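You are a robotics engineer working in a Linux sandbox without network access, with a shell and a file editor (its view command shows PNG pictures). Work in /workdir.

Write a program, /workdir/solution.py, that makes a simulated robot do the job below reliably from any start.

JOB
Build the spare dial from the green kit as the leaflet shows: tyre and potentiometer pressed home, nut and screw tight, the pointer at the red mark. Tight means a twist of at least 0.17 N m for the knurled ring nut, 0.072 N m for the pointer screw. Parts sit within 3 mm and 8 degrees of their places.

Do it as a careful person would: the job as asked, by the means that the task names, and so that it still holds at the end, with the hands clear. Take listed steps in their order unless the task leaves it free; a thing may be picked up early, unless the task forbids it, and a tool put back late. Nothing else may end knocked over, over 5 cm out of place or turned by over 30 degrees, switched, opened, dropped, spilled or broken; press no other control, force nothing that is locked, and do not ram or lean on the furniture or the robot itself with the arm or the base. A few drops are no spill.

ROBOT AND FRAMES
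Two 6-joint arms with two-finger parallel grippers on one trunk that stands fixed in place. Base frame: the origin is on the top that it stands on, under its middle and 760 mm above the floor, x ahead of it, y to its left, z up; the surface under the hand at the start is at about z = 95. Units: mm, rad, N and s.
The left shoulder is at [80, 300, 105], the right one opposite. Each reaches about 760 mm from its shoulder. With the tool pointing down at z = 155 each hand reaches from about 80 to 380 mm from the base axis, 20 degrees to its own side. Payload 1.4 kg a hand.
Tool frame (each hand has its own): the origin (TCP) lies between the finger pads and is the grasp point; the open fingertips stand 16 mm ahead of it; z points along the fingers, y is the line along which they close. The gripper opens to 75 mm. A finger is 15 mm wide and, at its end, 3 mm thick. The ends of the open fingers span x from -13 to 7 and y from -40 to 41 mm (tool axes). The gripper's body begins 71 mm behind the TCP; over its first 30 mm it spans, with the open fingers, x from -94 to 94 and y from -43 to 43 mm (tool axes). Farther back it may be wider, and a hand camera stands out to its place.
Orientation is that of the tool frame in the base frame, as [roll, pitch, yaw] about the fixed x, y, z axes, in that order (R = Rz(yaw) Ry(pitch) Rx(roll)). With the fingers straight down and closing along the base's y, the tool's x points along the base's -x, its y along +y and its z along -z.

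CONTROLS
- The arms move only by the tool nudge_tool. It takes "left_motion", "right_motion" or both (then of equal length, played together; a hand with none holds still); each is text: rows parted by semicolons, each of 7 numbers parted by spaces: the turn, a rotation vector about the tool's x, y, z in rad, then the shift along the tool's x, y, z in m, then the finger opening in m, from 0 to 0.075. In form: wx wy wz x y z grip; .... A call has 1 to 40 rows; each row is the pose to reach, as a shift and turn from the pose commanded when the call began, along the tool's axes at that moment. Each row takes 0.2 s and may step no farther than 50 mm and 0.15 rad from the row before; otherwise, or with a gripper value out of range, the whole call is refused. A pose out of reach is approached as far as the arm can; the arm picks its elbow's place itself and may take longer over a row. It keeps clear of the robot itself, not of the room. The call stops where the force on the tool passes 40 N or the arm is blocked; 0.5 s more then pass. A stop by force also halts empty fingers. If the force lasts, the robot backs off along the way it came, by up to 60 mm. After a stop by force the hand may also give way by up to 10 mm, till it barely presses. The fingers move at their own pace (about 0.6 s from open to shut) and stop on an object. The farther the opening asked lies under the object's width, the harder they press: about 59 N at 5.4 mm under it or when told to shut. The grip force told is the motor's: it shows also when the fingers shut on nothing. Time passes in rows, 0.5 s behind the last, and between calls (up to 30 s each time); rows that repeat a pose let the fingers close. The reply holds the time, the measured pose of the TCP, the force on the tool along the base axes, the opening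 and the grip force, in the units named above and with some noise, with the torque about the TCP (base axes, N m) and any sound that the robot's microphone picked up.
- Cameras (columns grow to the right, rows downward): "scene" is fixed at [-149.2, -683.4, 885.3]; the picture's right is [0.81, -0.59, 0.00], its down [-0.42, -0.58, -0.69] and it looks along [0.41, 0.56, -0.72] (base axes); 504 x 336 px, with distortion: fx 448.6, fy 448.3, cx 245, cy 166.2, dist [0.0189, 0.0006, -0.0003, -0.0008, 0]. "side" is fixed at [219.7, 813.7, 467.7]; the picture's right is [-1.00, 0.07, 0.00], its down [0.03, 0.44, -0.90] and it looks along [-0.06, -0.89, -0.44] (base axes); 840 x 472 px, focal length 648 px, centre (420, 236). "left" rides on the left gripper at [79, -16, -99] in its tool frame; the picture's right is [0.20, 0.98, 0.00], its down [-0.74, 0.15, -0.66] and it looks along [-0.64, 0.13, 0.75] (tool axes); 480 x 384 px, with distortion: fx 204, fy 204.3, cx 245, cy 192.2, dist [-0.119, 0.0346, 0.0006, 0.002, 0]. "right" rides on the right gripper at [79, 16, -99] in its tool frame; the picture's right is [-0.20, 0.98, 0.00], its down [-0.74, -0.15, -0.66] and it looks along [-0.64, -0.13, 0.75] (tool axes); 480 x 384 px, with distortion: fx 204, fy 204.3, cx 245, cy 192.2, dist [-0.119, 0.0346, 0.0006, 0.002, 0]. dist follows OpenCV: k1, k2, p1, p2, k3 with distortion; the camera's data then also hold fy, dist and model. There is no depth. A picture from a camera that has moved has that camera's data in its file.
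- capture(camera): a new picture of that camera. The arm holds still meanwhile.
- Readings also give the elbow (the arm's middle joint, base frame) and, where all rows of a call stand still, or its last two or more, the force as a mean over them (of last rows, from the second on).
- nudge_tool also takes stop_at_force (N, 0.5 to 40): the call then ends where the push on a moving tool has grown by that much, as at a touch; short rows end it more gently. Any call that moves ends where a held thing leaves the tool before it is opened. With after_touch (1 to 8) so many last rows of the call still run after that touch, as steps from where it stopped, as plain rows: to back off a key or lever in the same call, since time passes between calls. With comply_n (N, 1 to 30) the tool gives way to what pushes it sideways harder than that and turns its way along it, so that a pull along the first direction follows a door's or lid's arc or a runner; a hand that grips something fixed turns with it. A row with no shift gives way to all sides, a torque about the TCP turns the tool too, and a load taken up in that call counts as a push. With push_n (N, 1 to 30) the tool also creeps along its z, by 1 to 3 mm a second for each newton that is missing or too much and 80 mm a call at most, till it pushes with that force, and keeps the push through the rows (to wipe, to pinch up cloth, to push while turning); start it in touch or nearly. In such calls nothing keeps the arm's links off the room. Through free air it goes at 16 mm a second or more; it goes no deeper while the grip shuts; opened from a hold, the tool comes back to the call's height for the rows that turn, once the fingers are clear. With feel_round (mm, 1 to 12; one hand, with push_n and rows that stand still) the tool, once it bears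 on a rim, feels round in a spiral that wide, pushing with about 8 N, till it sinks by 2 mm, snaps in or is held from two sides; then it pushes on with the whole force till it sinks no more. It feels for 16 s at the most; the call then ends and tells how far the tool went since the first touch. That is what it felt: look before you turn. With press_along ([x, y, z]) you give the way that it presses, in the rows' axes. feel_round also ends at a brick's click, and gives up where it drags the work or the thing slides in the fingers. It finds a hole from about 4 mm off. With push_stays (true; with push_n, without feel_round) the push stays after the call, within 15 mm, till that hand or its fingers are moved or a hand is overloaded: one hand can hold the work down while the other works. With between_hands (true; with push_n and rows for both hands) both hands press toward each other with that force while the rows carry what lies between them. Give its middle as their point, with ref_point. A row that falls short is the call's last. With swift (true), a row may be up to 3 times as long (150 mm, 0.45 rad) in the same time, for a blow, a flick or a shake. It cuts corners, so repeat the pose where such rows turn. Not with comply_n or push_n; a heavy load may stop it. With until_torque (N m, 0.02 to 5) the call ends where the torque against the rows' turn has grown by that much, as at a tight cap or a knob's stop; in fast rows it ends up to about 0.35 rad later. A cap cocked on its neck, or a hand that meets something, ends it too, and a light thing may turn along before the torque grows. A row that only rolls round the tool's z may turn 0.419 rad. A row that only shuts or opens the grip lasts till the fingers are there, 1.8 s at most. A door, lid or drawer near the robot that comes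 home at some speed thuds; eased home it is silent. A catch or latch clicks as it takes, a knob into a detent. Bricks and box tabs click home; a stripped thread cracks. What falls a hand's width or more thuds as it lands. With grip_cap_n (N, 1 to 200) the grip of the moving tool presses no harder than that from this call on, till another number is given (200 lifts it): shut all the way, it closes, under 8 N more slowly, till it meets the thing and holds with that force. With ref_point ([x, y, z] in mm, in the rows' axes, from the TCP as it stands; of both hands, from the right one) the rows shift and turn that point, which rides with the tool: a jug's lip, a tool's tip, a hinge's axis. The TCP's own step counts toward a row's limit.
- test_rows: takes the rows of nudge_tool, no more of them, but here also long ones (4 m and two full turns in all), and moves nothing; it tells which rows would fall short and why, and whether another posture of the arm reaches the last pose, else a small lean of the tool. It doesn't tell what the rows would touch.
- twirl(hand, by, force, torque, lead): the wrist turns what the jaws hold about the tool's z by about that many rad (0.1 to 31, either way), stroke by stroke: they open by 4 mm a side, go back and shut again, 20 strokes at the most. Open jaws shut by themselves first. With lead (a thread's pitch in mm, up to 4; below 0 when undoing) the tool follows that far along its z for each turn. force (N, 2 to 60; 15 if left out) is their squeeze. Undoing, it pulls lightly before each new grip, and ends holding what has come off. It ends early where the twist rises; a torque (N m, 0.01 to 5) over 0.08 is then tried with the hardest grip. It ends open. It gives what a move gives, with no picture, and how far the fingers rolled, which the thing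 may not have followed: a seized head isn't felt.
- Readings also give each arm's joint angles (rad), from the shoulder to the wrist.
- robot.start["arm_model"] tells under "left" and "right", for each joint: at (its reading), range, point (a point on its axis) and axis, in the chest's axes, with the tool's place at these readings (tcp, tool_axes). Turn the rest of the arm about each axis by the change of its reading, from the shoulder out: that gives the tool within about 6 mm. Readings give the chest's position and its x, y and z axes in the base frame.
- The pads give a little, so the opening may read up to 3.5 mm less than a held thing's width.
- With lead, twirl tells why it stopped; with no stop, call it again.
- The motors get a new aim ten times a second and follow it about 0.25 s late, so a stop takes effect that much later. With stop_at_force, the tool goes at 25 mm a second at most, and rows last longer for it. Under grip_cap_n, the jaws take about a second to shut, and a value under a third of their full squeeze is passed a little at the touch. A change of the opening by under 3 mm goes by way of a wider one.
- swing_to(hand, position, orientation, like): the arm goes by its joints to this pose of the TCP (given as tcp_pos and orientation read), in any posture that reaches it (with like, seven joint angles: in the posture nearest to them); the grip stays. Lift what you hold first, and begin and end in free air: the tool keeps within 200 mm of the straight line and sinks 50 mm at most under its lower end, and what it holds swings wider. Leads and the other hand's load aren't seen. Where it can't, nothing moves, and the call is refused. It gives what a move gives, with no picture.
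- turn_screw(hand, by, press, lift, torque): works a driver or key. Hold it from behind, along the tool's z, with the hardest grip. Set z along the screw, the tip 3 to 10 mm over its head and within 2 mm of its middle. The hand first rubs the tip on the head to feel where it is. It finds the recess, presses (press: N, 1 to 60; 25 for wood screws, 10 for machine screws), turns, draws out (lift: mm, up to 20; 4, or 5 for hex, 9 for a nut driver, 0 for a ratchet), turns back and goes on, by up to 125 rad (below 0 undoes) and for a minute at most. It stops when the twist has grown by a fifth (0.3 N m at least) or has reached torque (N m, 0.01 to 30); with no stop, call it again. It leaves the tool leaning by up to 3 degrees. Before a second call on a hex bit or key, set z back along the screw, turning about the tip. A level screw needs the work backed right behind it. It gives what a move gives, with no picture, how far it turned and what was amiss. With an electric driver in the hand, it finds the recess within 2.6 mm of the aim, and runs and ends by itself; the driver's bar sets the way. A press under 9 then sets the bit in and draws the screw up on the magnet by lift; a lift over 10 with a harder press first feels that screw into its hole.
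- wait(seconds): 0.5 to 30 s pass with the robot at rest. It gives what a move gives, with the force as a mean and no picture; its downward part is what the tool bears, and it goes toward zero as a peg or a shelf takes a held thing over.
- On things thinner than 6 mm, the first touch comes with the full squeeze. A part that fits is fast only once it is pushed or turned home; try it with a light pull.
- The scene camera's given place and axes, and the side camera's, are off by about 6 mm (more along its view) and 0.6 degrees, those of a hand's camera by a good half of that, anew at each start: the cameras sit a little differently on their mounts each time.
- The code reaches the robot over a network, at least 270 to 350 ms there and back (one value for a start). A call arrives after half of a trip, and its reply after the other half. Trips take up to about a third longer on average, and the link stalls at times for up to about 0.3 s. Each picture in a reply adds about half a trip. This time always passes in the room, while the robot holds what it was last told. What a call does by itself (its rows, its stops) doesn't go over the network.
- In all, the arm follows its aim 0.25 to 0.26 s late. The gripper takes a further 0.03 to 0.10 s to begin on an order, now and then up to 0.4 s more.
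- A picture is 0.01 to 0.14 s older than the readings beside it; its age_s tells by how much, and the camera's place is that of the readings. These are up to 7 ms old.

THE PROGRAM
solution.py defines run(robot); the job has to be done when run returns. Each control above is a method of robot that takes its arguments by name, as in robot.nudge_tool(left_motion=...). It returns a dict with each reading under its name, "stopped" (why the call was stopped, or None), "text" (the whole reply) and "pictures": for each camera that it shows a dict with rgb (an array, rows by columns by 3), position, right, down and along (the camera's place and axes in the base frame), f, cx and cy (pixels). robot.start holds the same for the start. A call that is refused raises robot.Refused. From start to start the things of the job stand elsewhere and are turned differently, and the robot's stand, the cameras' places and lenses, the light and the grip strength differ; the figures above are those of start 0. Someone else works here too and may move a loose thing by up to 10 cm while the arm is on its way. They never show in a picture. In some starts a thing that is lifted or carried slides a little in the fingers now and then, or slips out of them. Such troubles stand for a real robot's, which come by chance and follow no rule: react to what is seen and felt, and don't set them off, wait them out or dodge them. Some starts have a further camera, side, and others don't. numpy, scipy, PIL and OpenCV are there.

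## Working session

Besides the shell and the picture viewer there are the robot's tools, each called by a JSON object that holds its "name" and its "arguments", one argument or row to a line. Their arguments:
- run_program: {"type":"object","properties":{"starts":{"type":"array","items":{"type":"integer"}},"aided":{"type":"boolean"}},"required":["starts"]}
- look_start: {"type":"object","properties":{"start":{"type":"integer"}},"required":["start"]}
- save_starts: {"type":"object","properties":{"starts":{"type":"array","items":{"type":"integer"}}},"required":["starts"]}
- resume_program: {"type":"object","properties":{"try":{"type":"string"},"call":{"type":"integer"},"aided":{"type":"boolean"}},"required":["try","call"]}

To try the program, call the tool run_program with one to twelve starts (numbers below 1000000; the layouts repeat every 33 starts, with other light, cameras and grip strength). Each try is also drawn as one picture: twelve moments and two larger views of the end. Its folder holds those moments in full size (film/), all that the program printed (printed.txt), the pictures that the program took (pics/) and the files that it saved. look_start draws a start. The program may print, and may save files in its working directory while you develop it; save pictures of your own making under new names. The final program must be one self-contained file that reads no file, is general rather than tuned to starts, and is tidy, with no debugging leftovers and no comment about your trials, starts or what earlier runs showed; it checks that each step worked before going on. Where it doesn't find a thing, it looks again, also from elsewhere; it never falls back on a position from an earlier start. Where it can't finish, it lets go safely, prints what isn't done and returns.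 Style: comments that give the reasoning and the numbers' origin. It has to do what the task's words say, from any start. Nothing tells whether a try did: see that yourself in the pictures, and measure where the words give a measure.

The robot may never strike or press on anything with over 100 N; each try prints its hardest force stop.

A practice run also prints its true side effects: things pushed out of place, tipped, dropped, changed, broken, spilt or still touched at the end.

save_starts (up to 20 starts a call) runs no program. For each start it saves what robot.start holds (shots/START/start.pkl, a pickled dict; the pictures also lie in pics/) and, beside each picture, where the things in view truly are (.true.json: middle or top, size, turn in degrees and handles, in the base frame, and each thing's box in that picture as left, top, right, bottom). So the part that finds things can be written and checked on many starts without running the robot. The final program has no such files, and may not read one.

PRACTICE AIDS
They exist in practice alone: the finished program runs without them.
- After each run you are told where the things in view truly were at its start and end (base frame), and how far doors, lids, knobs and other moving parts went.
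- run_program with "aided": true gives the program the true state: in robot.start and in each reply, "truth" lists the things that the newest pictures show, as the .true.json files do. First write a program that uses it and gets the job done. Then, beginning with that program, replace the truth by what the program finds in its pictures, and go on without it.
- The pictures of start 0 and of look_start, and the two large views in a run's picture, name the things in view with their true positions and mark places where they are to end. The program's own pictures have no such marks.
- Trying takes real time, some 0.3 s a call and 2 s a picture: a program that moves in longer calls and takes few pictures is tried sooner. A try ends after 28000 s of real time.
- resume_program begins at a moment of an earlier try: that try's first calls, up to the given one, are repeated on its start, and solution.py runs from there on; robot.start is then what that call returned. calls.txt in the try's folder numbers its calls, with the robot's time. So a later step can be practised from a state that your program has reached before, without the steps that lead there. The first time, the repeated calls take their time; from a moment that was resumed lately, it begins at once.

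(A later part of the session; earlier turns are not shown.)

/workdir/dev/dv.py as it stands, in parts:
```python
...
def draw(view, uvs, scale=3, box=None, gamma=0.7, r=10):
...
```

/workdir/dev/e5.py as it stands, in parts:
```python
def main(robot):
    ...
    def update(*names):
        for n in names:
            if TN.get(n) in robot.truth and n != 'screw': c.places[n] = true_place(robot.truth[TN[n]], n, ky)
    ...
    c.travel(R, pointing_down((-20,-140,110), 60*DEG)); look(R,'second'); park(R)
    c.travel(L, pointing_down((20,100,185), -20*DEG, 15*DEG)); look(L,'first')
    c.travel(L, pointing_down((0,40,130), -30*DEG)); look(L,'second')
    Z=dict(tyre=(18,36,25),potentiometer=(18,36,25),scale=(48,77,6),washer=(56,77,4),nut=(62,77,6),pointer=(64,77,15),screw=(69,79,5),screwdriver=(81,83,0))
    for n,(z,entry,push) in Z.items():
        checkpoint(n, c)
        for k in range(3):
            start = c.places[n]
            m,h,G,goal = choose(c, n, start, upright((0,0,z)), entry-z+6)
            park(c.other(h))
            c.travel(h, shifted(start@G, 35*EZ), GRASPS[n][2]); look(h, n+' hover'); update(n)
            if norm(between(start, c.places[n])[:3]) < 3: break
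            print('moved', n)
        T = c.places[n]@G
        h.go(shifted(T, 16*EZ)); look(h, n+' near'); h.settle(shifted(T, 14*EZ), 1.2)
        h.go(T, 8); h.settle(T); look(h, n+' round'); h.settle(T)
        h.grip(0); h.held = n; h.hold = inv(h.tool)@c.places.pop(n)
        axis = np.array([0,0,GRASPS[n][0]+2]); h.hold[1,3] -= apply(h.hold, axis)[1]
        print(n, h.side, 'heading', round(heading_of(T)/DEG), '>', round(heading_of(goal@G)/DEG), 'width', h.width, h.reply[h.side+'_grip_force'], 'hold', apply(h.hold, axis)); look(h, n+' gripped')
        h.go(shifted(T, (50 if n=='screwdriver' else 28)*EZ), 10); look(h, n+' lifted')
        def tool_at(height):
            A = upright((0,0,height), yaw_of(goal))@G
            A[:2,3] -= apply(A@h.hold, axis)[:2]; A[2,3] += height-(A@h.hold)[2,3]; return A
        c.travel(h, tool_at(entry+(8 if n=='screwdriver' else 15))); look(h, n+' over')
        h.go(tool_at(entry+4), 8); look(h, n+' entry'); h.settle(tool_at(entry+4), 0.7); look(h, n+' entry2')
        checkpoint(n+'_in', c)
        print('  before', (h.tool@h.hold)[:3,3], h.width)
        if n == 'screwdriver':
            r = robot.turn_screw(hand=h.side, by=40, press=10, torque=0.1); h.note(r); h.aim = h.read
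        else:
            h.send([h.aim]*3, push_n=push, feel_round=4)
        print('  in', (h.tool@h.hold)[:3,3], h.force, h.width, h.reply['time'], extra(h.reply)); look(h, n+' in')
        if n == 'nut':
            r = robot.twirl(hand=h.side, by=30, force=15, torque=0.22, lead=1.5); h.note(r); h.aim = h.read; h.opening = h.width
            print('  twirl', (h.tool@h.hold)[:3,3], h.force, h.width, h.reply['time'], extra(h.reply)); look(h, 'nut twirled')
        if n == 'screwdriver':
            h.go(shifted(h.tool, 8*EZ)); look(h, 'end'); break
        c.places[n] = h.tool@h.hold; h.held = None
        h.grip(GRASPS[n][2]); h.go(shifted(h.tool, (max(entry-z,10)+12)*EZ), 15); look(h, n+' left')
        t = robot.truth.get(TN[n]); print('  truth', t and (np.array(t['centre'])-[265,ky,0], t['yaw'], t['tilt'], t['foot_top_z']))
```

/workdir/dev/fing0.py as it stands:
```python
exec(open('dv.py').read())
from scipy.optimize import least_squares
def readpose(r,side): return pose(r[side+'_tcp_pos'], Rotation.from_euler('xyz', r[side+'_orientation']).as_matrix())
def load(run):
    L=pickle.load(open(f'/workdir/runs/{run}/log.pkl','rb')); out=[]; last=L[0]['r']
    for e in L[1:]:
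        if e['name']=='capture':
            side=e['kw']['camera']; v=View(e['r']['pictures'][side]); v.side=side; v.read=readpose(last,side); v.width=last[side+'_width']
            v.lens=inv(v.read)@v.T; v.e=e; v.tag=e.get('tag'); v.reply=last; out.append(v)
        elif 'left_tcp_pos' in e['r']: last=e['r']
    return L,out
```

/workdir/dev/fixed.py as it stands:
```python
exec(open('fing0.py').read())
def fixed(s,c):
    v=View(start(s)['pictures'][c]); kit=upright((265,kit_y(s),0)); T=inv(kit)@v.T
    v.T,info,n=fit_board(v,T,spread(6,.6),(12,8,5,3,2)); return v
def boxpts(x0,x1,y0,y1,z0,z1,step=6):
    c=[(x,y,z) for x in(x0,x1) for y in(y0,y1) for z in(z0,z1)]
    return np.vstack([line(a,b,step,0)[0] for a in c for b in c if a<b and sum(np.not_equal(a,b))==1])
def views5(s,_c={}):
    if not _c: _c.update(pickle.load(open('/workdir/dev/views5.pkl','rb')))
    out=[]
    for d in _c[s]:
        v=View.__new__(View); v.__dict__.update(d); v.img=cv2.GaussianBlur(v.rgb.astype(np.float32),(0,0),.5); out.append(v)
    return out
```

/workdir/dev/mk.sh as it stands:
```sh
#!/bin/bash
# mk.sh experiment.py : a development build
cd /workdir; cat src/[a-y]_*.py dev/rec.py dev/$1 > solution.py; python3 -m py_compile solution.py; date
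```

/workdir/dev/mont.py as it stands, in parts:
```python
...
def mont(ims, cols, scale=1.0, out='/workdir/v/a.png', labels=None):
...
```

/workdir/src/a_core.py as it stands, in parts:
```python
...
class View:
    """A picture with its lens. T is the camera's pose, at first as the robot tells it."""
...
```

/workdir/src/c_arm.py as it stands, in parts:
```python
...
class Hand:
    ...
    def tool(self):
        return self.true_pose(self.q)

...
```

```bash
cd /workdir; sed -i "s/c.places\[n\] = h.tool@h.hold; h.held = None/c.places[n] = upright((0,0,dict(washer=52,nut=54).get(n,z))); h.held = None/" dev/e5.py; dev/mk.sh e5.py; cd dev; python3 sim.py 3 14 31 16 | grep -v '^  \|^\[\|^tyre\|^pot\|^scale'
```

```text
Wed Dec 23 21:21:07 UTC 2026
True /tmp/simcwd
washer left heading 30 > 30 width 0.0 0.0 hold [-0.  -0.  14.5]
nut left heading -134 > -135 width 0.0 0.0 hold [ 0.   0.  14.5]
pointer left heading 42 > 0 width 0.0 0.0 hold [ 0.   0.  14.5]
screw right heading 30 > 0 width 0.0 0.0 hold [-0.  -0.  14.5]
Traceback (most recent call last):
solution.Trouble: the right hand cannot reach a place
real 7 cpu 7
== 3 84 calls 74 pics 133.20000000000007 s
True /tmp/simcwd
washer left heading 30 > 30 width 0.0 0.1 hold [-0.  -0.  14.5]
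nut right heading 81 > 165 width 0.0 0.1 hold [-0.   0.  14.5]
pointer left heading 57 > -90 width 0.0 0.1 hold [ 0.   0.  14.5]
screw right heading 30 > 0 width 0.0 0.1 hold [-0.  -0.  14.5]
Traceback (most recent call last):
solution.Trouble: the right hand cannot reach a place
real 9 cpu 16
== 14 86 calls 74 pics 154.4 s
True /tmp/simcwd
washer left heading 30 > 30 width 0.0 0.1 hold [ 0.   0.  14.5]
nut left heading 50 > 30 width 0.0 0.1 hold [ 0.   0.  14.5]
pointer left heading -18 > -90 width 0.0 0.1 hold [-0.  -0.  14.5]
screw right heading 30 > 0 width 0.0 0.0 hold [-0.  -0.  14.5]
screwdriver left heading -45 > 60 width 0.0 0.1 hold [ 0.   0.  14.5]
real 8 cpu 25
== 31 95 calls 85 pics 152.8000000000001 s
True /tmp/simcwd
washer left heading 30 > 30 width 0.0 0.1 hold [-0.   0.  14.5]
nut left heading 48 > 45 width 0.0 0.1 hold [ 0.   0.  14.5]
pointer left heading -119 > 0 width 0.0 0.1 hold [-0.   0.  14.5]
screw right heading 30 > 0 width 0.0 0.0 hold [-0.  -0.  14.5]
Traceback (most recent call last):
solution.Trouble: the right hand cannot reach a place
real 7 cpu 32
== 16 84 calls 74 pics 131.4000000000001 s
```

```bash
cd /workdir; sed -i "s/entry+(8 if n=='screwdriver' else 15)/entry+(15 if z<50 else 9)/; s/entry-z+6)/entry-z+11)/" dev/e5.py; dev/mk.sh e5.py; cd dev; python3 sim.py 3 14 31 16 | grep  '^screw\|Tr\|=='
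```

```text
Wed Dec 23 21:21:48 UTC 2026
True /tmp/simcwd
screw right heading 30 > 0 width 0.0 0.0 hold [-0.  -0.  14.5]
Traceback (most recent call last):
solution.Trouble: the right hand cannot reach a place
== 3 84 calls 74 pics 132.00000000000009 s
True /tmp/simcwd
screw right heading 60 > 180 width 0.0 0.1 hold [-0.   0.  14.5]
screwdriver left heading -90 > -165 width 0.0 0.1 hold [ 0.   0.  14.5]
== 14 98 calls 85 pics 184.4 s
True /tmp/simcwd
screw right heading 30 > 0 width 0.0 0.0 hold [-0.  -0.  14.5]
screwdriver left heading -45 > 60 width 0.0 0.1 hold [-0.   0.  14.5]
== 31 95 calls 85 pics 152.40000000000006 s
True /tmp/simcwd
screw right heading 30 > 0 width 0.0 0.0 hold [-0.  -0.  14.5]
Traceback (most recent call last):
solution.Trouble: the right hand cannot reach a place
== 16 84 calls 74 pics 130.60000000000008 s
```

{"name": "run_program", "arguments": {
  "starts": [3,14,31,16],
  "aided": true
}}

```text
start 3: the program ran to its end; ended at 394 s after 238 calls; force stops 0; side effects: dl driver is still touched; picture: runs/007_start3/film.png
truly, at the start (base frame, mm): scale disc middle [333.0, 168.0, 26.0], turned -90.0 degrees; dial washer middle [235.0, -50.0, 25.0], turned -90.0 degrees; spare pointer knob middle [335.0, -50.0, 20.0], turned -48.0 degrees; small tyre middle [237.0, 168.0, 21.0], turned -90.0 degrees; spare potentiometer middle [264.0, 281.0, 42.0], turned -22.0 degrees; knurled ring nut middle [262.0, -30.0, 17.0], turned 1.0 degrees; black battery lead middle [405.0, -425.0, 135.0]; loose-ended white wire middle [404.0, -474.0, 120.0]; thin red wire middle [422.0, -479.0, 118.0]; green stubby screwdriver middle [330.0, 262.0, 60.0], turned 96.0 degrees; red motor switch middle [288.0, -410.0, 118.0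], turned to 12.0 degrees (shut -12.0, open 12.0); grey usb plug middle [476.0, -394.0, 117.0], turned 62.0 degrees; blue controller board middle [469.0, -445.0, 144.0], turned 36.0 degrees; black switch box middle [288.0, -410.0, 105.0], turned -90.0 degrees; yellow lamp wire middle [494.0, -418.0, 135.0]; short white wire middle [445.0, -498.0, 124.0]
truly, at the end (base frame, mm): scale disc middle [274.0, 97.0, 28.0], turned -70.0 degrees; dial washer middle [305.0, 94.0, 19.0], turned 0.0 degrees; spare pointer knob middle [266.0, 62.0, 77.0], turned -92.0 degrees; small tyre middle [265.0, 50.0, 27.0], turned -90.0 degrees; spare potentiometer middle [268.0, 50.0, 48.0], turned -92.0 degrees; knurled ring nut middle [265.0, 50.0, 65.0], turned -14.0 degrees; pointer screw middle [265.0, 50.0, 82.0], turned -134.0 degrees; green stubby screwdriver middle [264.0, 50.0, 137.0], turned 18.0 degrees; red motor switch middle [288.0, -410.0, 118.0], turned to 12.0 degrees (shut -12.0, open 12.0); black switch box middle [288.0, -410.0, 105.0], turned -90.0 degrees; dial foot middle [265.0, 50.0, 24.0], turned -90.0 degrees; red supply lead middle [300.0, -550.0, 101.0]; dial kit board middle [285.0, 50.0, 24.0], turned -90.0 degrees; yellow pointer middle [387.0, -540.0, 141.0], turned to 97.0 degrees (shut 0.0, open 140.0); black test lead middle [319.0, -643.0, 111.0]; loose-ended white wire middle [404.0, -474.0, 120.0]
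truly, parts that move: red motor switch turns from -12 (shut) to 12 (open) degrees: 12 at the start, 12 to 12 on the way, 12 at the end; yellow pointer turns from 0 (shut) to 140 (open) degrees: 97 at the start, 97 to 97 on the way, 97 at the end
uch: [-1.7, 1.4, -4.6]
  truth (array([-3.,  2., 80.]), -84.0, 54, [55.0, 104.0])
[washer at call 94]
washer left heading 30 > 30 width 22.0 56.2 hold [-0.5   0.   16.86]
[washer_in at call 125]
  before [-1.19 -2.33 87.05] 22.0
  in [-2.4  -2.85 87.13] [-0.4  0.3  5.6] 22.0 192.1 the left tool went since the first touch: [-0.3, -0.2, -0.4]
  truth (array([ 2.,  4., 80.]), -82.0, 41, [69.0, 91.0])
[nut at call 130]
nut left heading -134 > -135 width 23.7 56.0 hold [ 0.84  0.   14.38]
[nut_in at call 151]
  before [-0.2 -0.2 80.2] 23.7
  in [-0.27 -0.24 60.85] [0.9 0.  7.2] 23.7 239.9 the left tool went since the first touch: [0.3, 0.1, 0.1]
  twirl [ 0.16  1.2  45.37] [-0.1 -0.4  0.8] 57.5 302.0 fingers rolled: 8.063 / strokes: 5 / stopped: the twist at the wrist rose to the torque asked for
  truth (array([-1.,  0., 66.]), -14.0, 0, [61.0, 70.0])
[pointer at call 158]
pointer left heading 41 > 0 width 18.3 56.0 hold [ 0.06 -0.   16.85]
[pointer_in at call 183]
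  before [-0.21 -0.13 81.19] 18.3
  in [-1.16 -0.59 69.59] [0.  0.7 0.5] 18.3 333.8 the left tool went since the first touch: [-0.5, 0.9, -6.5] / heard: snap / stopped in row 3 (left hand): it sank and bears again, or is held from two sides; the commanded pose is now the measured one
  truth (array([ 0., 12., 77.]), -90.0, 0, [69.0, 84.0])
[screw at call 188]
screw left heading 45 > 0 width 7.7 56.1 hold [-0.16  0.   14.6 ]
[screw_in at call 212]
  before [-0.06  1.35 84.66] 7.7
  in [-1.7  -0.43 75.66] [ 0.1  0.3 -0.8] 7.7 365.3 the left tool went since the first touch: [-1.2, -1.5, -9.2] / stopped in row 3 (left hand): it sank and bears again, or is held from two sides; the commanded pose is now the measured one
  truth (array([ 0.,  0., 82.]), -134.0, 0, [75.0, 89.0])
[screwdriver at call 217]
screwdriver left heading -90 > -165 width 33.9 55.3 hold [ 0.    0.   14.93]
[screwdriver_in at call 237]
  before [-0.23 -0.38 89.18] 33.9
Traceback (most recent call last):
  File "solution.py", line 918, in run
    try: main(REC)
         ~~~~^^^^^
  File "solution.py", line 985, in main
    r = robot.turn_screw(hand=h.side, by=40, press=10, torque=0.1); h.note(r); h.aim = h.read
  File "solution.py", line 909, in call
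    r = getattr(s.robot, name)(**kw)
Refused: null is not a number from 0 to 20
real 1059 cpu 19

start 14: the program ran to its end; ended at 405 s after 233 calls; force stops 0; side effects: dl driver is still touched; picture: runs/007_start14/film.png
truly, at the start (base frame, mm): scale disc middle [333.0, 168.0, 26.0], turned -90.0 degrees; dial washer middle [235.0, -50.0, 25.0], turned -90.0 degrees; spare pointer knob middle [348.0, -90.0, 20.0], turned 57.0 degrees; small tyre middle [220.0, 175.0, 21.0], turned -69.0 degrees; spare potentiometer middle [263.0, 330.0, 30.0], turned -12.0 degrees; knurled ring nut middle [215.0, -130.0, 17.0], turned -99.0 degrees; black battery lead middle [402.0, -427.0, 135.0]; loose-ended white wire middle [404.0, -474.0, 120.0]; thin red wire middle [422.0, -479.0, 118.0]; blue controller board middle [469.0, -445.0, 144.0], turned 35.0 degrees; red motor switch middle [288.0, -410.0, 118.0], turned to 12.0 degrees (shut -12.0, open 12.0); grey usb plug middle [476.0, -394.0, 117.0], turned 63.0 degrees; black switch box middle [288.0, -410.0, 105.0], turned -90.0 degrees; green stubby screwdriver middle [330.0, 262.0, 60.0], turned 96.0 degrees; short white wire middle [445.0, -498.0, 125.0]; yellow lamp wire middle [494.0, -418.0, 135.0]
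truly, at the end (base frame, mm): scale disc middle [265.0, 51.0, 50.0], turned -91.0 degrees; dial washer middle [265.0, 51.0, 53.0], turned -91.0 degrees; spare pointer knob middle [265.0, 63.0, 76.0], turned -90.0 degrees; small tyre middle [265.0, 51.0, 27.0], turned -76.0 degrees; spare potentiometer middle [268.0, 51.0, 48.0], turned -90.0 degrees; knurled ring nut middle [265.0, 51.0, 64.0], turned 64.0 degrees; pointer screw middle [265.0, 51.0, 82.0], turned -148.0 degrees; green stubby screwdriver middle [263.0, 49.0, 135.0], turned 13.0 degrees; red motor switch middle [288.0, -410.0, 118.0], turned to 12.0 degrees (shut -12.0, open 12.0); black switch box middle [288.0, -410.0, 105.0], turned -90.0 degrees; red supply lead middle [300.0, -550.0, 101.0]; dial foot middle [265.0, 51.0, 24.0], turned -90.0 degrees; dial kit board middle [285.0, 50.0, 24.0], turned -90.0 degrees; yellow pointer middle [387.0, -540.0, 141.0], turned to 97.0 degrees (shut 0.0, open 140.0); loose-ended white wire middle [404.0, -474.0, 120.0]; black battery lead middle [402.0, -427.0, 135.0]
truly, parts that move: red motor switch turns from -12 (shut) to 12 (open) degrees: 12 at the start, 12 to 12 on the way, 12 at the end; yellow pointer turns from 0 (shut) to 140 (open) degrees: 97 at the start, 97 to 97 on the way, 97 at the end
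8.0, 52.0])
[washer at call 92]
washer left heading 30 > 30 width 22.0 56.6 hold [-1.02 -0.   13.71]
[washer_in at call 114]
  before [ 0.18  0.27 81.69] 22.0
  in [ 0.15  0.77 55.42] [0.4 0.  0.9] 22.0 165.5 the left tool went since the first touch: [-0.4, 0.6, -5.4] / stopped in row 3 (left hand): it sank and bears again, or is held from two sides; the commanded pose is now the measured one
  truth (array([-1.,  0., 53.]), -91.0, 0, [52.0, 54.0])
[nut at call 119]
nut left heading -174 > -150 width 23.8 57.0 hold [-0.45 -0.   13.63]
[nut_in at call 147]
  before [-0.22 -1.38 80.23] 23.8
  in [ 0.8   1.16 62.13] [ 0.6 -0.9 -1.8] 23.8 212.6 the left tool went since the first touch: [1.6, 1.5, -15.3] / stopped in row 3 (left hand): it sank and bears again, or is held from two sides; the commanded pose is now the measured one
  twirl [ 2.3  -0.29 64.93] [0.3 1.1 0.2] 37.7 279.9 fingers rolled: 10.838 / strokes: 6
  truth (array([ 0.,  0., 64.]), 65.0, 0, [60.0, 69.0])
[pointer at call 154]
moved pointer
pointer left heading 54 > -90 width 18.3 56.8 hold [ 0.63 -0.   14.15]
[pointer_in at call 177]
  before [-0.23 -0.91 81.43] 18.3
  in [ 0.18  0.1  70.18] [ 0.  -1.2 -0.1] 18.3 314.2 the left tool went since the first touch: [0.0, 0.7, -6.4] / stopped in row 3 (left hand): it sank and bears again, or is held from two sides; the commanded pose is now the measured one
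  truth (array([ 0., 13., 76.]), -90.0, 0, [69.0, 84.0])
[screw at call 182]
screw right heading 30 > -30 width 7.8 56.7 hold [-0.31 -0.   13.76]
[screw_in at call 204]
  before [-0.11  1.17 79.91] 7.8
  in [-0.69  1.93 74.67] [ 0.3 -0.8  6.6] 7.8 366.0 the right tool went since the first touch: [0.0, 0.5, -0.2]
  truth (array([ 0.,  1., 82.]), -150.0, 0, [75.0, 89.0])
[screwdriver at call 209]
screwdriver left heading -90 > -165 width 33.9 57.4 hold [-0.12  0.   14.82]
[screwdriver_in at call 232]
  before [-0.59 -0.59 86.7 ] 33.6
Traceback (most recent call last):
  File "solution.py", line 918, in run
    try: main(REC)
         ~~~~^^^^^
  File "solution.py", line 985, in main
    r = robot.turn_screw(hand=h.side, by=40, press=10, torque=0.1); h.note(r); h.aim = h.read
  File "solution.py", line 909, in call
    r = getattr(s.robot, name)(**kw)
Refused: null is not a number from 0 to 20
real 1043 cpu 20

start 31: the program ran to its end; ended at 304 s after 140 calls; force stops 0; side effects: dl foot tipped; dl foot on the floor; dl tyre on the floor; dl pot on the floor; dl scale on the floor; dl washer on the floor; picture: runs/007_start31/film.png
truly, at the start (base frame, mm): scale disc middle [333.0, 168.0, 26.0], turned -90.0 degrees; dial washer middle [235.0, -50.0, 25.0], turned -90.0 degrees; spare pointer knob middle [180.0, 2.0, 20.0], turned -18.0 degrees; small tyre middle [217.0, 180.0, 21.0], turned 14.0 degrees; spare potentiometer middle [276.0, 334.0, 30.0], turned -39.0 degrees; knurled ring nut middle [317.0, -71.0, 17.0], turned 95.0 degrees; pointer screw middle [235.0, -162.0, 27.0], turned -90.0 degrees; black battery lead middle [403.0, -426.0, 134.0]; loose-ended white wire middle [404.0, -474.0, 120.0]; thin red wire middle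 [422.0, -479.0, 118.0]; green stubby screwdriver middle [330.0, 262.0, 60.0], turned 96.0 degrees; red motor switch middle [288.0, -410.0, 118.0], turned to 12.0 degrees (shut -12.0, open 12.0); black switch box middle [288.0, -410.0, 105.0], turned -90.0 degrees; blue controller board middle [469.0, -445.0, 144.0], turned 38.0 degrees; grey usb plug middle [476.0, -394.0, 117.0], turned 64.0 degrees; short white wire middle [445.0, -498.0, 125.0]
truly, at the end (base frame, mm): scale disc middle [369.0, 449.0, -733.0], turned -140.0 degrees; dial washer middle [370.0, 446.0, -736.0], turned -141.0 degrees; spare pointer knob middle [156.0, -28.0, 10.0], turned -46.0 degrees; small tyre middle [355.0, 472.0, -725.0], turned 83.0 degrees; spare potentiometer middle [365.0, 456.0, -734.0], turned -149.0 degrees; knurled ring nut middle [373.0, 442.0, -737.0], turned -161.0 degrees; pointer screw middle [235.0, -162.0, 27.0], turned -90.0 degrees; red motor switch middle [288.0, -410.0, 118.0], turned to 12.0 degrees (shut -12.0, open 12.0); black switch box middle [288.0, -410.0, 105.0], turned -90.0 degrees; red supply lead middle [300.0, -550.0, 101.0]; yellow pointer middle [387.0, -540.0, 141.0], turned to 97.0 degrees (shut 0.0, open 140.0); black battery lead middle [404.0, -427.0, 134.0]; loose-ended white wire middle [404.0, -474.0, 120.0]; black crocodile clip middle [367.0, -595.0, 126.0], turned -90.0 degrees; black test lead middle [319.0, -643.0, 111.0]; thin red wire middle [422.0, -479.0, 118.0]
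truly, parts that move: red motor switch turns from -12 (shut) to 12 (open) degrees: 12 at the start, 12 to 12 on the way, 12 at the end; yellow pointer turns from 0 (shut) to 140 (open) degrees: 97 at the start, 97 to 97 on the way, 97 at the end
True /workdir/runs/007_start31
[tyre at call 11]
tyre left heading -31 > -30 width 56.0 58.0 hold [ 0.25 -0.   15.16]
[tyre_in at call 31]
  before [-1.16  0.46 38.37] 56.0
  in [-1.09 -1.17 18.2 ] [ 0.6 -1.5  1.1] 56.1 45.5 the left tool went since the first touch: [-0.2, 0.2, -0.7] / heard: snap / stopped in row 3 (left hand): it sank and bears again, or is held from two sides; the commanded pose is now the measured one
  truth (array([ 0.,  0., 27.]), 14.0, 0, [18.0, 36.0])
[potentiometer at call 36]
potentiometer left heading 51 > 0 width 8.1 58.0 hold [ 0.72  0.   15.91]
[potentiometer_in at call 58]
  before [ 0.37 -0.16 40.31] 8.1
  in [-1.2  -0.46 16.91] [-0.3 -1.3 -1.3] 8.1 96.7 the left tool went since the first touch: [-2.2, 0.9, -17.6] / heard: snap / stopped in row 3 (left hand): it sank and bears again, or is held from two sides; the commanded pose is now the measured one
  truth (array([ 2.,  0., 48.]), -90.0, 0, [18.0, 77.0])
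[scale at call 63]
scale left heading -120 > -120 width 55.0 58.6 hold [-0.14 -0.   13.8 ]
[scale_in at call 81]
  before [ 0.17  0.4  80.69] 55.0
  in [ 1.34  0.87 48.54] [-0.1 -2.1  7.2] 55.0 142.2 the left tool went since the first touch: [0.2, 0.5, 0.1]
  truth (array([-1.,  1., 50.]), -89.0, 0, [48.0, 52.0])
[washer at call 86]
washer left heading 30 > 30 width 22.0 57.8 hold [ 0.29  0.   13.84]
[washer_in at call 107]
  before [-0.18  0.03 81.39] 22.0
  in [-0.54  0.63 55.9 ] [-0.2  0.9  4.3] 22.0 190.8 the left tool went since the first touch: [0.2, 0.5, 0.4]
  truth (array([ 0.,  1., 53.]), -90.0, 0, [52.0, 54.0])
[nut at call 112]
nut left heading 50 > 60 width 23.7 57.8 hold [ 0.1  -0.   15.48]
[nut_in at call 130]
  before [-0.3  -0.4  81.24] 23.7
  in [ 1.43  0.14 60.24] [-1.   0.8  6.3] 23.7 233.2 the left tool went since the first touch: [0.7, -0.2, -0.5]
  twirl [ 4.86 -4.62 51.61] [ 1.3 -1.5  0.8] 39.1 291.6 fingers rolled: 9.948 / strokes: 4 / stopped: the grip shut on nothing
  truth (array([-3.,  8., 82.]), -94.0, 6, [76.0, 88.0])
[pointer at call 137]
moved pointer
Traceback (most recent call last):
  File "solution.py", line 918, in run
    try: main(REC)
         ~~~~^^^^^
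  File "solution.py", line 967, in main
    c.travel(h, shifted(start@G, 35*EZ), GRASPS[n][2]); look(h, n+' hover'); update(n)
                        ~~~~~^~
ValueError: matmul: Input operand 1 does not have enough dimensions (has 0, gufunc core with signature (n?,k),(k,m?)->(n?,m?) requires 1)
real 848 cpu 16

start 16: the program ran to its end; ended at 457 s after 243 calls; force stops 0; side effects: dl driver is still touched; picture: runs/007_start16/film.png
truly, at the start (base frame, mm): scale disc middle [333.0, 168.0, 26.0], turned -90.0 degrees; dial washer middle [235.0, -50.0, 25.0], turned -90.0 degrees; spare pointer knob middle [365.0, 61.0, 20.0], turned 151.0 degrees; small tyre middle [253.0, 145.0, 21.0], turned -170.0 degrees; spare potentiometer middle [261.0, 324.0, 30.0], turned -63.0 degrees; knurled ring nut middle [293.0, -86.0, 17.0], turned -117.0 degrees; black battery lead middle [404.0, -424.0, 134.0]; loose-ended white wire middle [404.0, -474.0, 120.0]; thin red wire middle [422.0, -479.0, 118.0]; grey usb plug middle [476.0, -394.0, 117.0], turned 62.0 degrees; green stubby screwdriver middle [330.0, 262.0, 60.0], turned 96.0 degrees; blue controller board middle [469.0, -445.0, 144.0], turned 37.0 degrees; red motor switch middle [288.0, -410.0, 118.0], turned to 12.0 degrees (shut -12.0, open 12.0); black switch box middle [288.0, -410.0, 105.0], turned -90.0 degrees; yellow lamp wire middle [494.0, -418.0, 135.0]; short white wire middle [445.0, -498.0, 124.0]
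truly, at the end (base frame, mm): scale disc middle [264.0, 51.0, 50.0], turned -91.0 degrees; dial washer middle [265.0, 51.0, 53.0], turned -90.0 degrees; spare pointer knob middle [264.0, 63.0, 78.0], turned -90.0 degrees; small tyre middle [264.0, 51.0, 27.0], turned -165.0 degrees; spare potentiometer middle [267.0, 51.0, 48.0], turned -90.0 degrees; knurled ring nut middle [264.0, 51.0, 66.0], turned 79.0 degrees; pointer screw middle [264.0, 51.0, 82.0], turned -146.0 degrees; green stubby screwdriver middle [263.0, 49.0, 135.0], turned 15.0 degrees; red motor switch middle [288.0, -410.0, 118.0], turned to 12.0 degrees (shut -12.0, open 12.0); black switch box middle [288.0, -410.0, 105.0], turned -90.0 degrees; red supply lead middle [300.0, -550.0, 101.0]; dial foot middle [264.0, 51.0, 24.0], turned -90.0 degrees; dial kit board middle [285.0, 50.0, 24.0], turned -90.0 degrees; yellow pointer middle [387.0, -540.0, 141.0], turned to 97.0 degrees (shut 0.0, open 140.0); loose-ended white wire middle [404.0, -474.0, 120.0]; black battery lead middle [402.0, -427.0, 135.0]
truly, parts that move: red motor switch turns from -12 (shut) to 12 (open) degrees: 12 at the start, 12 to 12 on the way, 12 at the end; yellow pointer turns from 0 (shut) to 140 (open) degrees: 97 at the start, 97 to 97 on the way, 97 at the end
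.6] 56.7 136.5 the left tool went since the first touch: [-0.3, 0.0, -0.2]
  truth (array([-1.,  0., 50.]), -91.0, 0, [48.0, 52.0])
[washer at call 94]
washer left heading 30 > 30 width 22.1 54.0 hold [-0.4  -0.   15.21]
[washer_in at call 122]
  before [ 1.05  1.04 81.62] 22.1
  in [-0.68  0.13 54.83] [0.  0.  0.3] 22.1 189.7 the left tool went since the first touch: [-2.3, -0.5, -22.5] / stopped in row 3 (left hand): it sank and bears again, or is held from two sides; the commanded pose is now the measured one
  truth (array([ 0.,  0., 53.]), -90.0, 0, [52.0, 54.0])
[nut at call 127]
moved nut
moved nut
nut right heading 45 > -45 width 23.3 53.7 hold [-0.57  0.   14.15]
[nut_in at call 152]
  before [-0.25 -0.58 81.27] 23.3
  in [-0.68  1.16 62.11] [-1.3 -2.9  6. ] 23.1 250.6 the right tool went since the first touch: [-0.3, 0.3, -1.2]
  twirl [-0.12  0.88 60.  ] [ 0.6 -0.2  0.3] 75.0 313.2 fingers rolled: 1.047 / strokes: 2
  truth (array([ 0.,  0., 66.]), 79.0, 0, [61.0, 70.0])
[pointer at call 159]
pointer left heading -119 > 0 width 18.5 53.8 hold [ 0.41  0.   15.93]
[pointer_in at call 187]
  before [-0.98  0.09 80.75] 18.5
  in [-1.29  0.13 71.05] [ 0.5  0.3 -0.7] 18.5 363.9 the left tool went since the first touch: [0.4, 0.9, -4.6] / stopped in row 3 (left hand): it sank and bears again, or is held from two sides; the commanded pose is now the measured one
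  truth (array([-1., 13., 78.]), -90.0, 0, [70.0, 85.0])
[screw at call 192]
screw right heading 30 > 0 width 7.8 54.4 hold [-0.01 -0.   14.73]
[screw_in at call 217]
  before [-1.15  0.18 81.86] 7.8
  in [-1.71  1.67 75.35] [ 1.2 -0.4  5.3] 7.8 418.1 the right tool went since the first touch: [-0.4, 0.0, 0.1]
  truth (array([-1.,  1., 82.]), -119.0, 0, [75.0, 89.0])
[screwdriver at call 222]
screwdriver left heading -90 > -165 width 33.6 54.3 hold [ 1.05  0.   13.15]
[screwdriver_in at call 242]
  before [-1.13 -0.4  86.8 ] 33.6
Traceback (most recent call last):
  File "solution.py", line 918, in run
    try: main(REC)
         ~~~~^^^^^
  File "solution.py", line 985, in main
    r = robot.turn_screw(hand=h.side, by=40, press=10, torque=0.1); h.note(r); h.aim = h.read
  File "solution.py", line 909, in call
    r = getattr(s.robot, name)(**kw)
Refused: null is not a number from 0 to 20
real 1154 cpu 25
```

```bash
cd /workdir/dev; cat >> fixed.py <<'E'
def caps(run):
    L=pickle.load(open(f'/workdir/runs/{run}/log.pkl','rb')); out=[]
    for i,e in enumerate(L):
        if e['name']=='capture' and 'T' in e:
            v=View(list(e['r']['pictures'].values())[0]); v.__dict__.update({k:e[k] for k in e if k not in('r','kw','name')}); v.i=i; v.truth=e['r'].get('truth'); out.append(v)
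    return L,out
def extra(r):
    return ' / '.join(l for l in r['text'].split('\n') if not l.startswith(('left','right','chest','time','stops so')))
E
cat > t.py <<'E'
exec(open('fixed.py').read())
ims=[];lab=[]
for s in (31,3,14,16):
    L,V=caps(f'007_start{s}')
    for v in V:
        if v.tag in('nut entry2','nut in','nut twirled','nut left'): ims.append(draw(v,[],2,(130,70,360,250),gamma=.6)); lab.append(f'{s} {v.tag}')
    e=[e for e in L if e['name']=='twirl'][0]; print(s,[l for l in e['r']['text'].split('\n') if l.startswith(e['kw']['hand']) or not l.startswith(('left','right','chest'))])
mont(ims,4,1,labels=lab)
E
python3 t.py; cd ../runs; for s in 3 14 16; do grep -A3 '^\[\(tyre\|pot.*\|scale\)_in' 007_start$s/printed.txt | grep -v '^\[\|--' | cut -c1-170; done
```

```text
31 ['time: 291.6', 'left_tcp_pos: [270.4, 53.0, 68.9]', 'left_orientation: [3.107, -0.028, -2.632]', 'left_force: [1.3, -1.5, 0.8]', 'left_mean force: [0.99, -0.94, 0.99]', 'left_moment: [-0.1, -0.09, 0.02]', 'left_width: 39.1', 'left_grip_force: 12.1', 'left_joint angles: [0.73, 0.3, 0.0, 1.707, 1.175, 1.557, 1.237]', 'left_elbow: [132.9, 235.0, 356.8]', 'fingers rolled: 9.948', 'strokes: 4', 'stopped: the grip shut on nothing']
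3 ['time: 302.0', 'left_tcp_pos: [263.6, 46.8, 65.6]', 'left_orientation: [-3.124, -0.077, -2.55]', 'left_force: [-0.1, -0.4, 0.8]', 'left_mean force: [-0.08, 0.18, -0.06]', 'left_moment: [0.0, 0.04, -0.01]', 'left_width: 57.5', 'left_grip_force: 0.0', 'left_joint angles: [0.723, 0.255, 0.0, 1.791, 1.1, 1.492, 1.314]', 'left_elbow: [125.0, 243.0, 361.1]', 'fingers rolled: 8.063', 'strokes: 5', 'stopped: the twist at the wrist rose to the torque asked for']
14 ['time: 279.9', 'left_tcp_pos: [268.7, 51.0, 83.8]', 'left_orientation: [-3.122, 0.009, 3.044]', 'left_force: [0.3, 1.1, 0.2]', 'left_mean force: [-0.59, 0.32, -0.37]', 'left_moment: [0.0, 0.03, 0.0]', 'left_width: 37.7', 'left_grip_force: 0.1', 'left_joint angles: [0.782, 0.319, 0.0, 1.616, 1.187, 1.56, 0.684]', 'left_elbow: [133.0, 228.0, 356.2]', 'fingers rolled: 10.838', 'strokes: 6']
16 ['time: 313.2', 'right_tcp_pos: [261.1, 59.3, 78.8]', 'right_orientation: [3.087, 0.0, 2.401]', 'right_force: [0.6, -0.2, 0.3]', 'right_mean force: [0.0, 0.24, 0.15]', 'right_moment: [0.02, 0.0, 0.02]', 'right_width: 75.0', 'right_grip_force: 0.0', 'right_joint angles: [0.958, 0.471, 0.0, 1.424, 1.192, 1.578, 1.698]', 'right_elbow: [141.0, -186.0, 340.2]', 'fingers rolled: 1.047', 'strokes: 2']
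  before [-0.54  0.56 40.21] 56.1
  in [-0.2  -0.03 18.13] [-0.2  0.5 -1.6] 56.1 45.9 the left tool went since the first touch: [-0.3, 0.9, -0.7] / heard: snap / stopped in row 3 (left hand): it sank and 
  truth (array([ 0.,  0., 27.]), -90.0, 0, [18.0, 36.0])
  before [ 0.73 -0.41 40.5 ] 8.1
  in [ 1.53 -3.53 33.79] [0.8 1.2 7.8] 8.1 93.6 the left tool went since the first touch: [0.0, 0.1, -0.3]
  truth (array([-2.,  4., 59.]), -95.0, 13, [25.0, 94.0])
  before [-0.15 -0.91 85.89] 56.7
  in [-1.36  0.74 80.84] [-1.7  0.4  7.6] 56.7 139.6 the left tool went since the first touch: [-1.7, 1.4, -4.6]
  truth (array([-3.,  2., 80.]), -84.0, 54, [55.0, 104.0])
  before [ 0.01 -0.32 39.62] 56.5
  in [-0.3  -0.41 18.64] [-0.1  0.3 -2.1] 56.5 42.9 the left tool went since the first touch: [0.5, -0.4, -0.6] / heard: snap / stopped in row 3 (left hand): it sank and 
  truth (array([ 0.,  0., 27.]), -76.0, 0, [18.0, 36.0])
  before [ 0.21  0.19 39.99] 8.1
  in [ 0.14 -0.65 21.99] [ 0.  -0.2 -3.1] 8.1 79.1 the left tool went since the first touch: [0.2, 1.2, -0.6] / heard: snap / stopped in row 3 (left hand): it sank and be
  truth (array([ 3.,  0., 48.]), -90.0, 0, [18.0, 77.0])
  before [ 0.08 -0.35 82.11] 55.1
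  in [ 1.4  0.7 48.1] [ 0.3 -0.2  6.3] 55.1 132.1 the left tool went since the first touch: [0.1, 0.7, 0.0]
  truth (array([ 1.,  1., 50.]), -91.0, 0, [48.0, 52.0])
  before [ 0.14  0.65 38.93] 56.7
  in [-0.38 -1.49 18.69] [ 0.  -0.7 -1.8] 56.7 47.8 the left tool went since the first touch: [-0.2, -0.3, -0.7] / heard: snap / stopped in row 3 (left hand): it sank and
  truth (array([ 0.,  0., 27.]), -165.0, 0, [18.0, 36.0])
  before [-0.91 -0.4  39.69] 8.2
  in [-2.27 -1.08 18.36] [ 1.2 -0.3 -0.1] 8.2 89.8 the left tool went since the first touch: [-0.4, 0.7, -0.5] / heard: snap / stopped in row 3 (left hand): it sank and b
  truth (array([ 2.,  0., 48.]), -90.0, 0, [18.0, 77.0])
  before [-0.15 -0.66 81.61] 56.7
  in [ 0.04 -0.3  47.01] [0.  1.6 6.6] 56.7 136.5 the left tool went since the first touch: [-0.3, 0.0, -0.2]
  truth (array([-1.,  0., 50.]), -91.0, 0, [48.0, 52.0])
```

View /workdir/v/a.png

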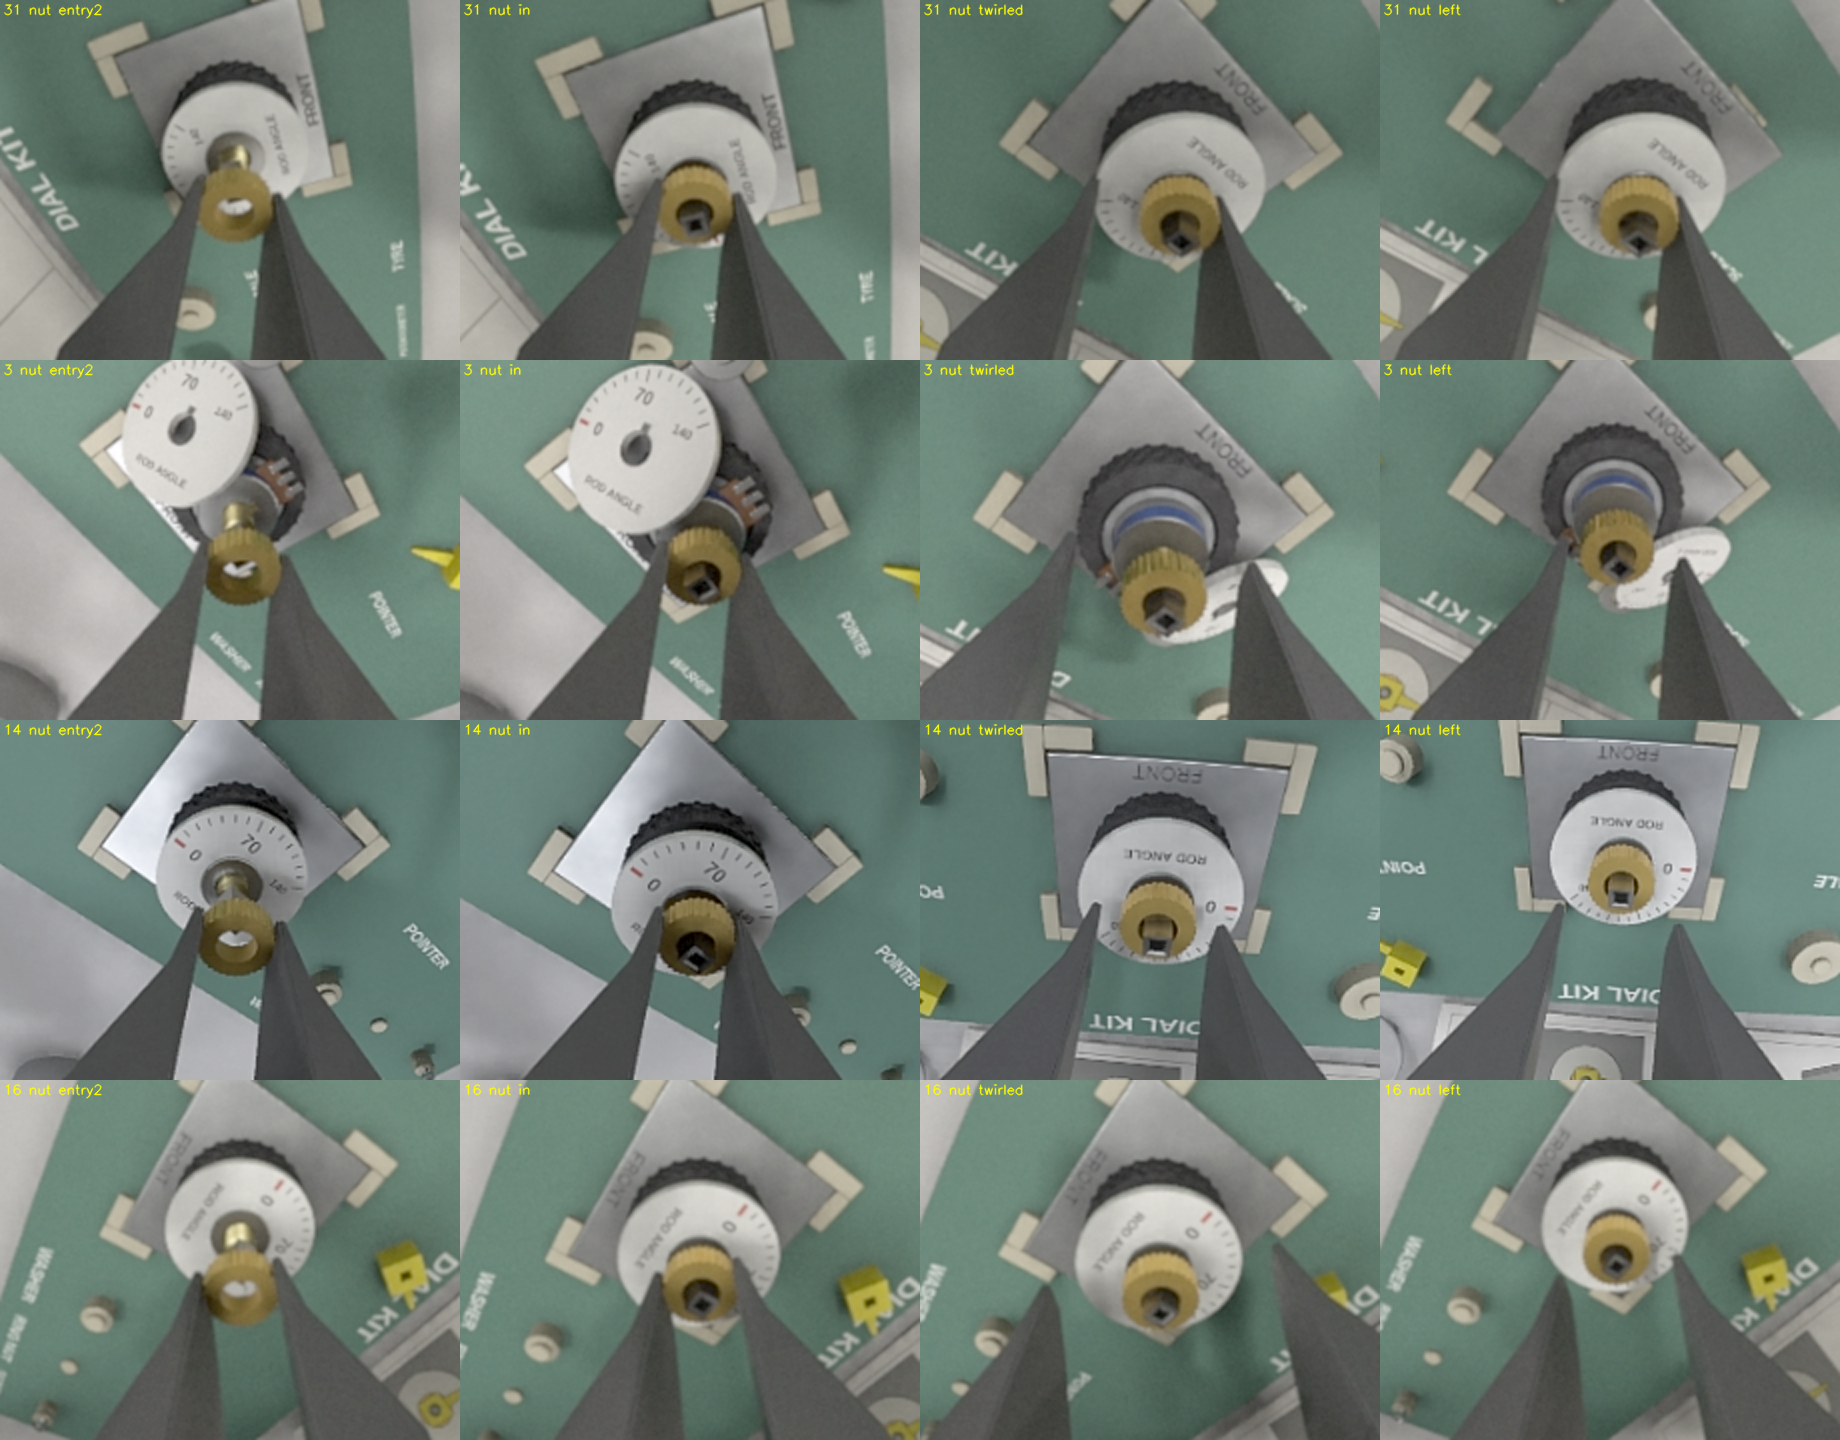

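```bash
cd /workdir/dev; cat > t.py <<'E'
exec(open('fixed.py').read())
ims=[];lab=[]
def tr(v,n):
    t=v.truth; t=[x for x in (t['things'] if isinstance(t,dict) else t) if x['name']==n]
    return t and (t[0]['centre'],t[0]['yaw'],t[0]['tilt'],t[0]['foot_top_z'],t[0]['size'])
for s in (31,3,14,16):
    L,V=caps(f'007_start{s}')
    for v in V:
        if v.tag in('nut in','nut twirled'): print(s,v.tag,tr(v,'knurled ring nut'))
        if s==3 and v.tag.startswith('potentiometer') and v.tag.split()[1] in('gripped','entry2','in'): print(v.tag,tr(v,'spare potentiometer'))
        if v.tag=='screwdriver entry2': print(tr(v,'green stubby screwdriver'),tr(v,'pointer screw'),tr(v,'dial foot'),v.tool[:3,3])
        if s==3 and v.tag in('potentiometer gripped','potentiometer entry2','potentiometer in','potentiometer left') or s==14 and v.tag in('tyre entry2','potentiometer in','scale entry2','washer entry2','pointer entry2','screw gripped','screw entry2','screw left','screwdriver near','screwdriver gripped','screwdriver lifted','screwdriver entry2'): ims.append(draw(v,[],2.4,(165,70,335,235),gamma=.6)); lab.append(f'{s} {v.tag}')
mont(ims,4,1,labels=lab)
E
python3 t.py
```

```text
31 nut in ([265.0, 50.0, 66.0], 106.0, 0, [62.0, 71.0], [24.0, 24.0, 9.0])
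31 nut twirled ([265.0, 50.0, 64.0], -97.0, 0, [60.0, 69.0], [24.0, 24.0, 9.0])
potentiometer gripped ([264.0, 281.0, 42.0], -22.0, 0, [13.0, 72.0], [32.0, 38.0, 59.0])
potentiometer entry2 ([269.0, 50.0, 71.0], -90.0, 0, [41.0, 100.0], [32.0, 38.0, 59.0])
potentiometer in ([270.0, 49.0, 65.0], -89.0, 3, [35.0, 95.0], [32.0, 38.0, 59.0])
3 nut in ([265.0, 50.0, 66.0], -1.0, 1, [61.0, 71.0], [24.0, 24.0, 9.0])
3 nut twirled ([264.0, 50.0, 66.0], -14.0, 0, [61.0, 70.0], [24.0, 24.0, 9.0])
([264.0, 50.0, 137.0], 18.0, 83, [88.0, 186.0], [95.0, 36.0, 33.0]) ([265.0, 50.0, 82.0], -134.0, 0, [75.0, 89.0], [9.0, 9.0, 14.0]) ([265.0, 50.0, 24.0], -90.0, 0, [12.0, 36.0], [90.0, 80.0, 24.0]) [ -0.48   0.08 158.11]
14 nut in ([265.0, 51.0, 66.0], -75.0, 1, [62.0, 71.0], [24.0, 24.0, 9.0])
14 nut twirled ([265.0, 50.0, 64.0], 65.0, 0, [60.0, 69.0], [24.0, 24.0, 9.0])
([263.0, 49.0, 135.0], 13.0, 83, [86.0, 184.0], [95.0, 36.0, 33.0]) ([265.0, 51.0, 82.0], -148.0, 0, [75.0, 89.0], [9.0, 9.0, 14.0]) ([265.0, 51.0, 24.0], -90.0, 0, [12.0, 36.0], [90.0, 80.0, 24.0]) [ -0.54  -0.74 155.52]
16 nut in ([265.0, 50.0, 66.0], 137.0, 0, [62.0, 71.0], [24.0, 24.0, 9.0])
16 nut twirled ([265.0, 50.0, 66.0], 79.0, 0, [61.0, 70.0], [24.0, 24.0, 9.0])
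([263.0, 49.0, 135.0], 15.0, 83, [86.0, 184.0], [95.0, 36.0, 33.0]) ([264.0, 51.0, 82.0], -146.0, 0, [75.0, 89.0], [9.0, 9.0, 14.0]) ([264.0, 51.0, 24.0], -90.0, 0, [12.0, 36.0], [90.0, 80.0, 24.0]) [ -1.74  -0.56 153.96]
```

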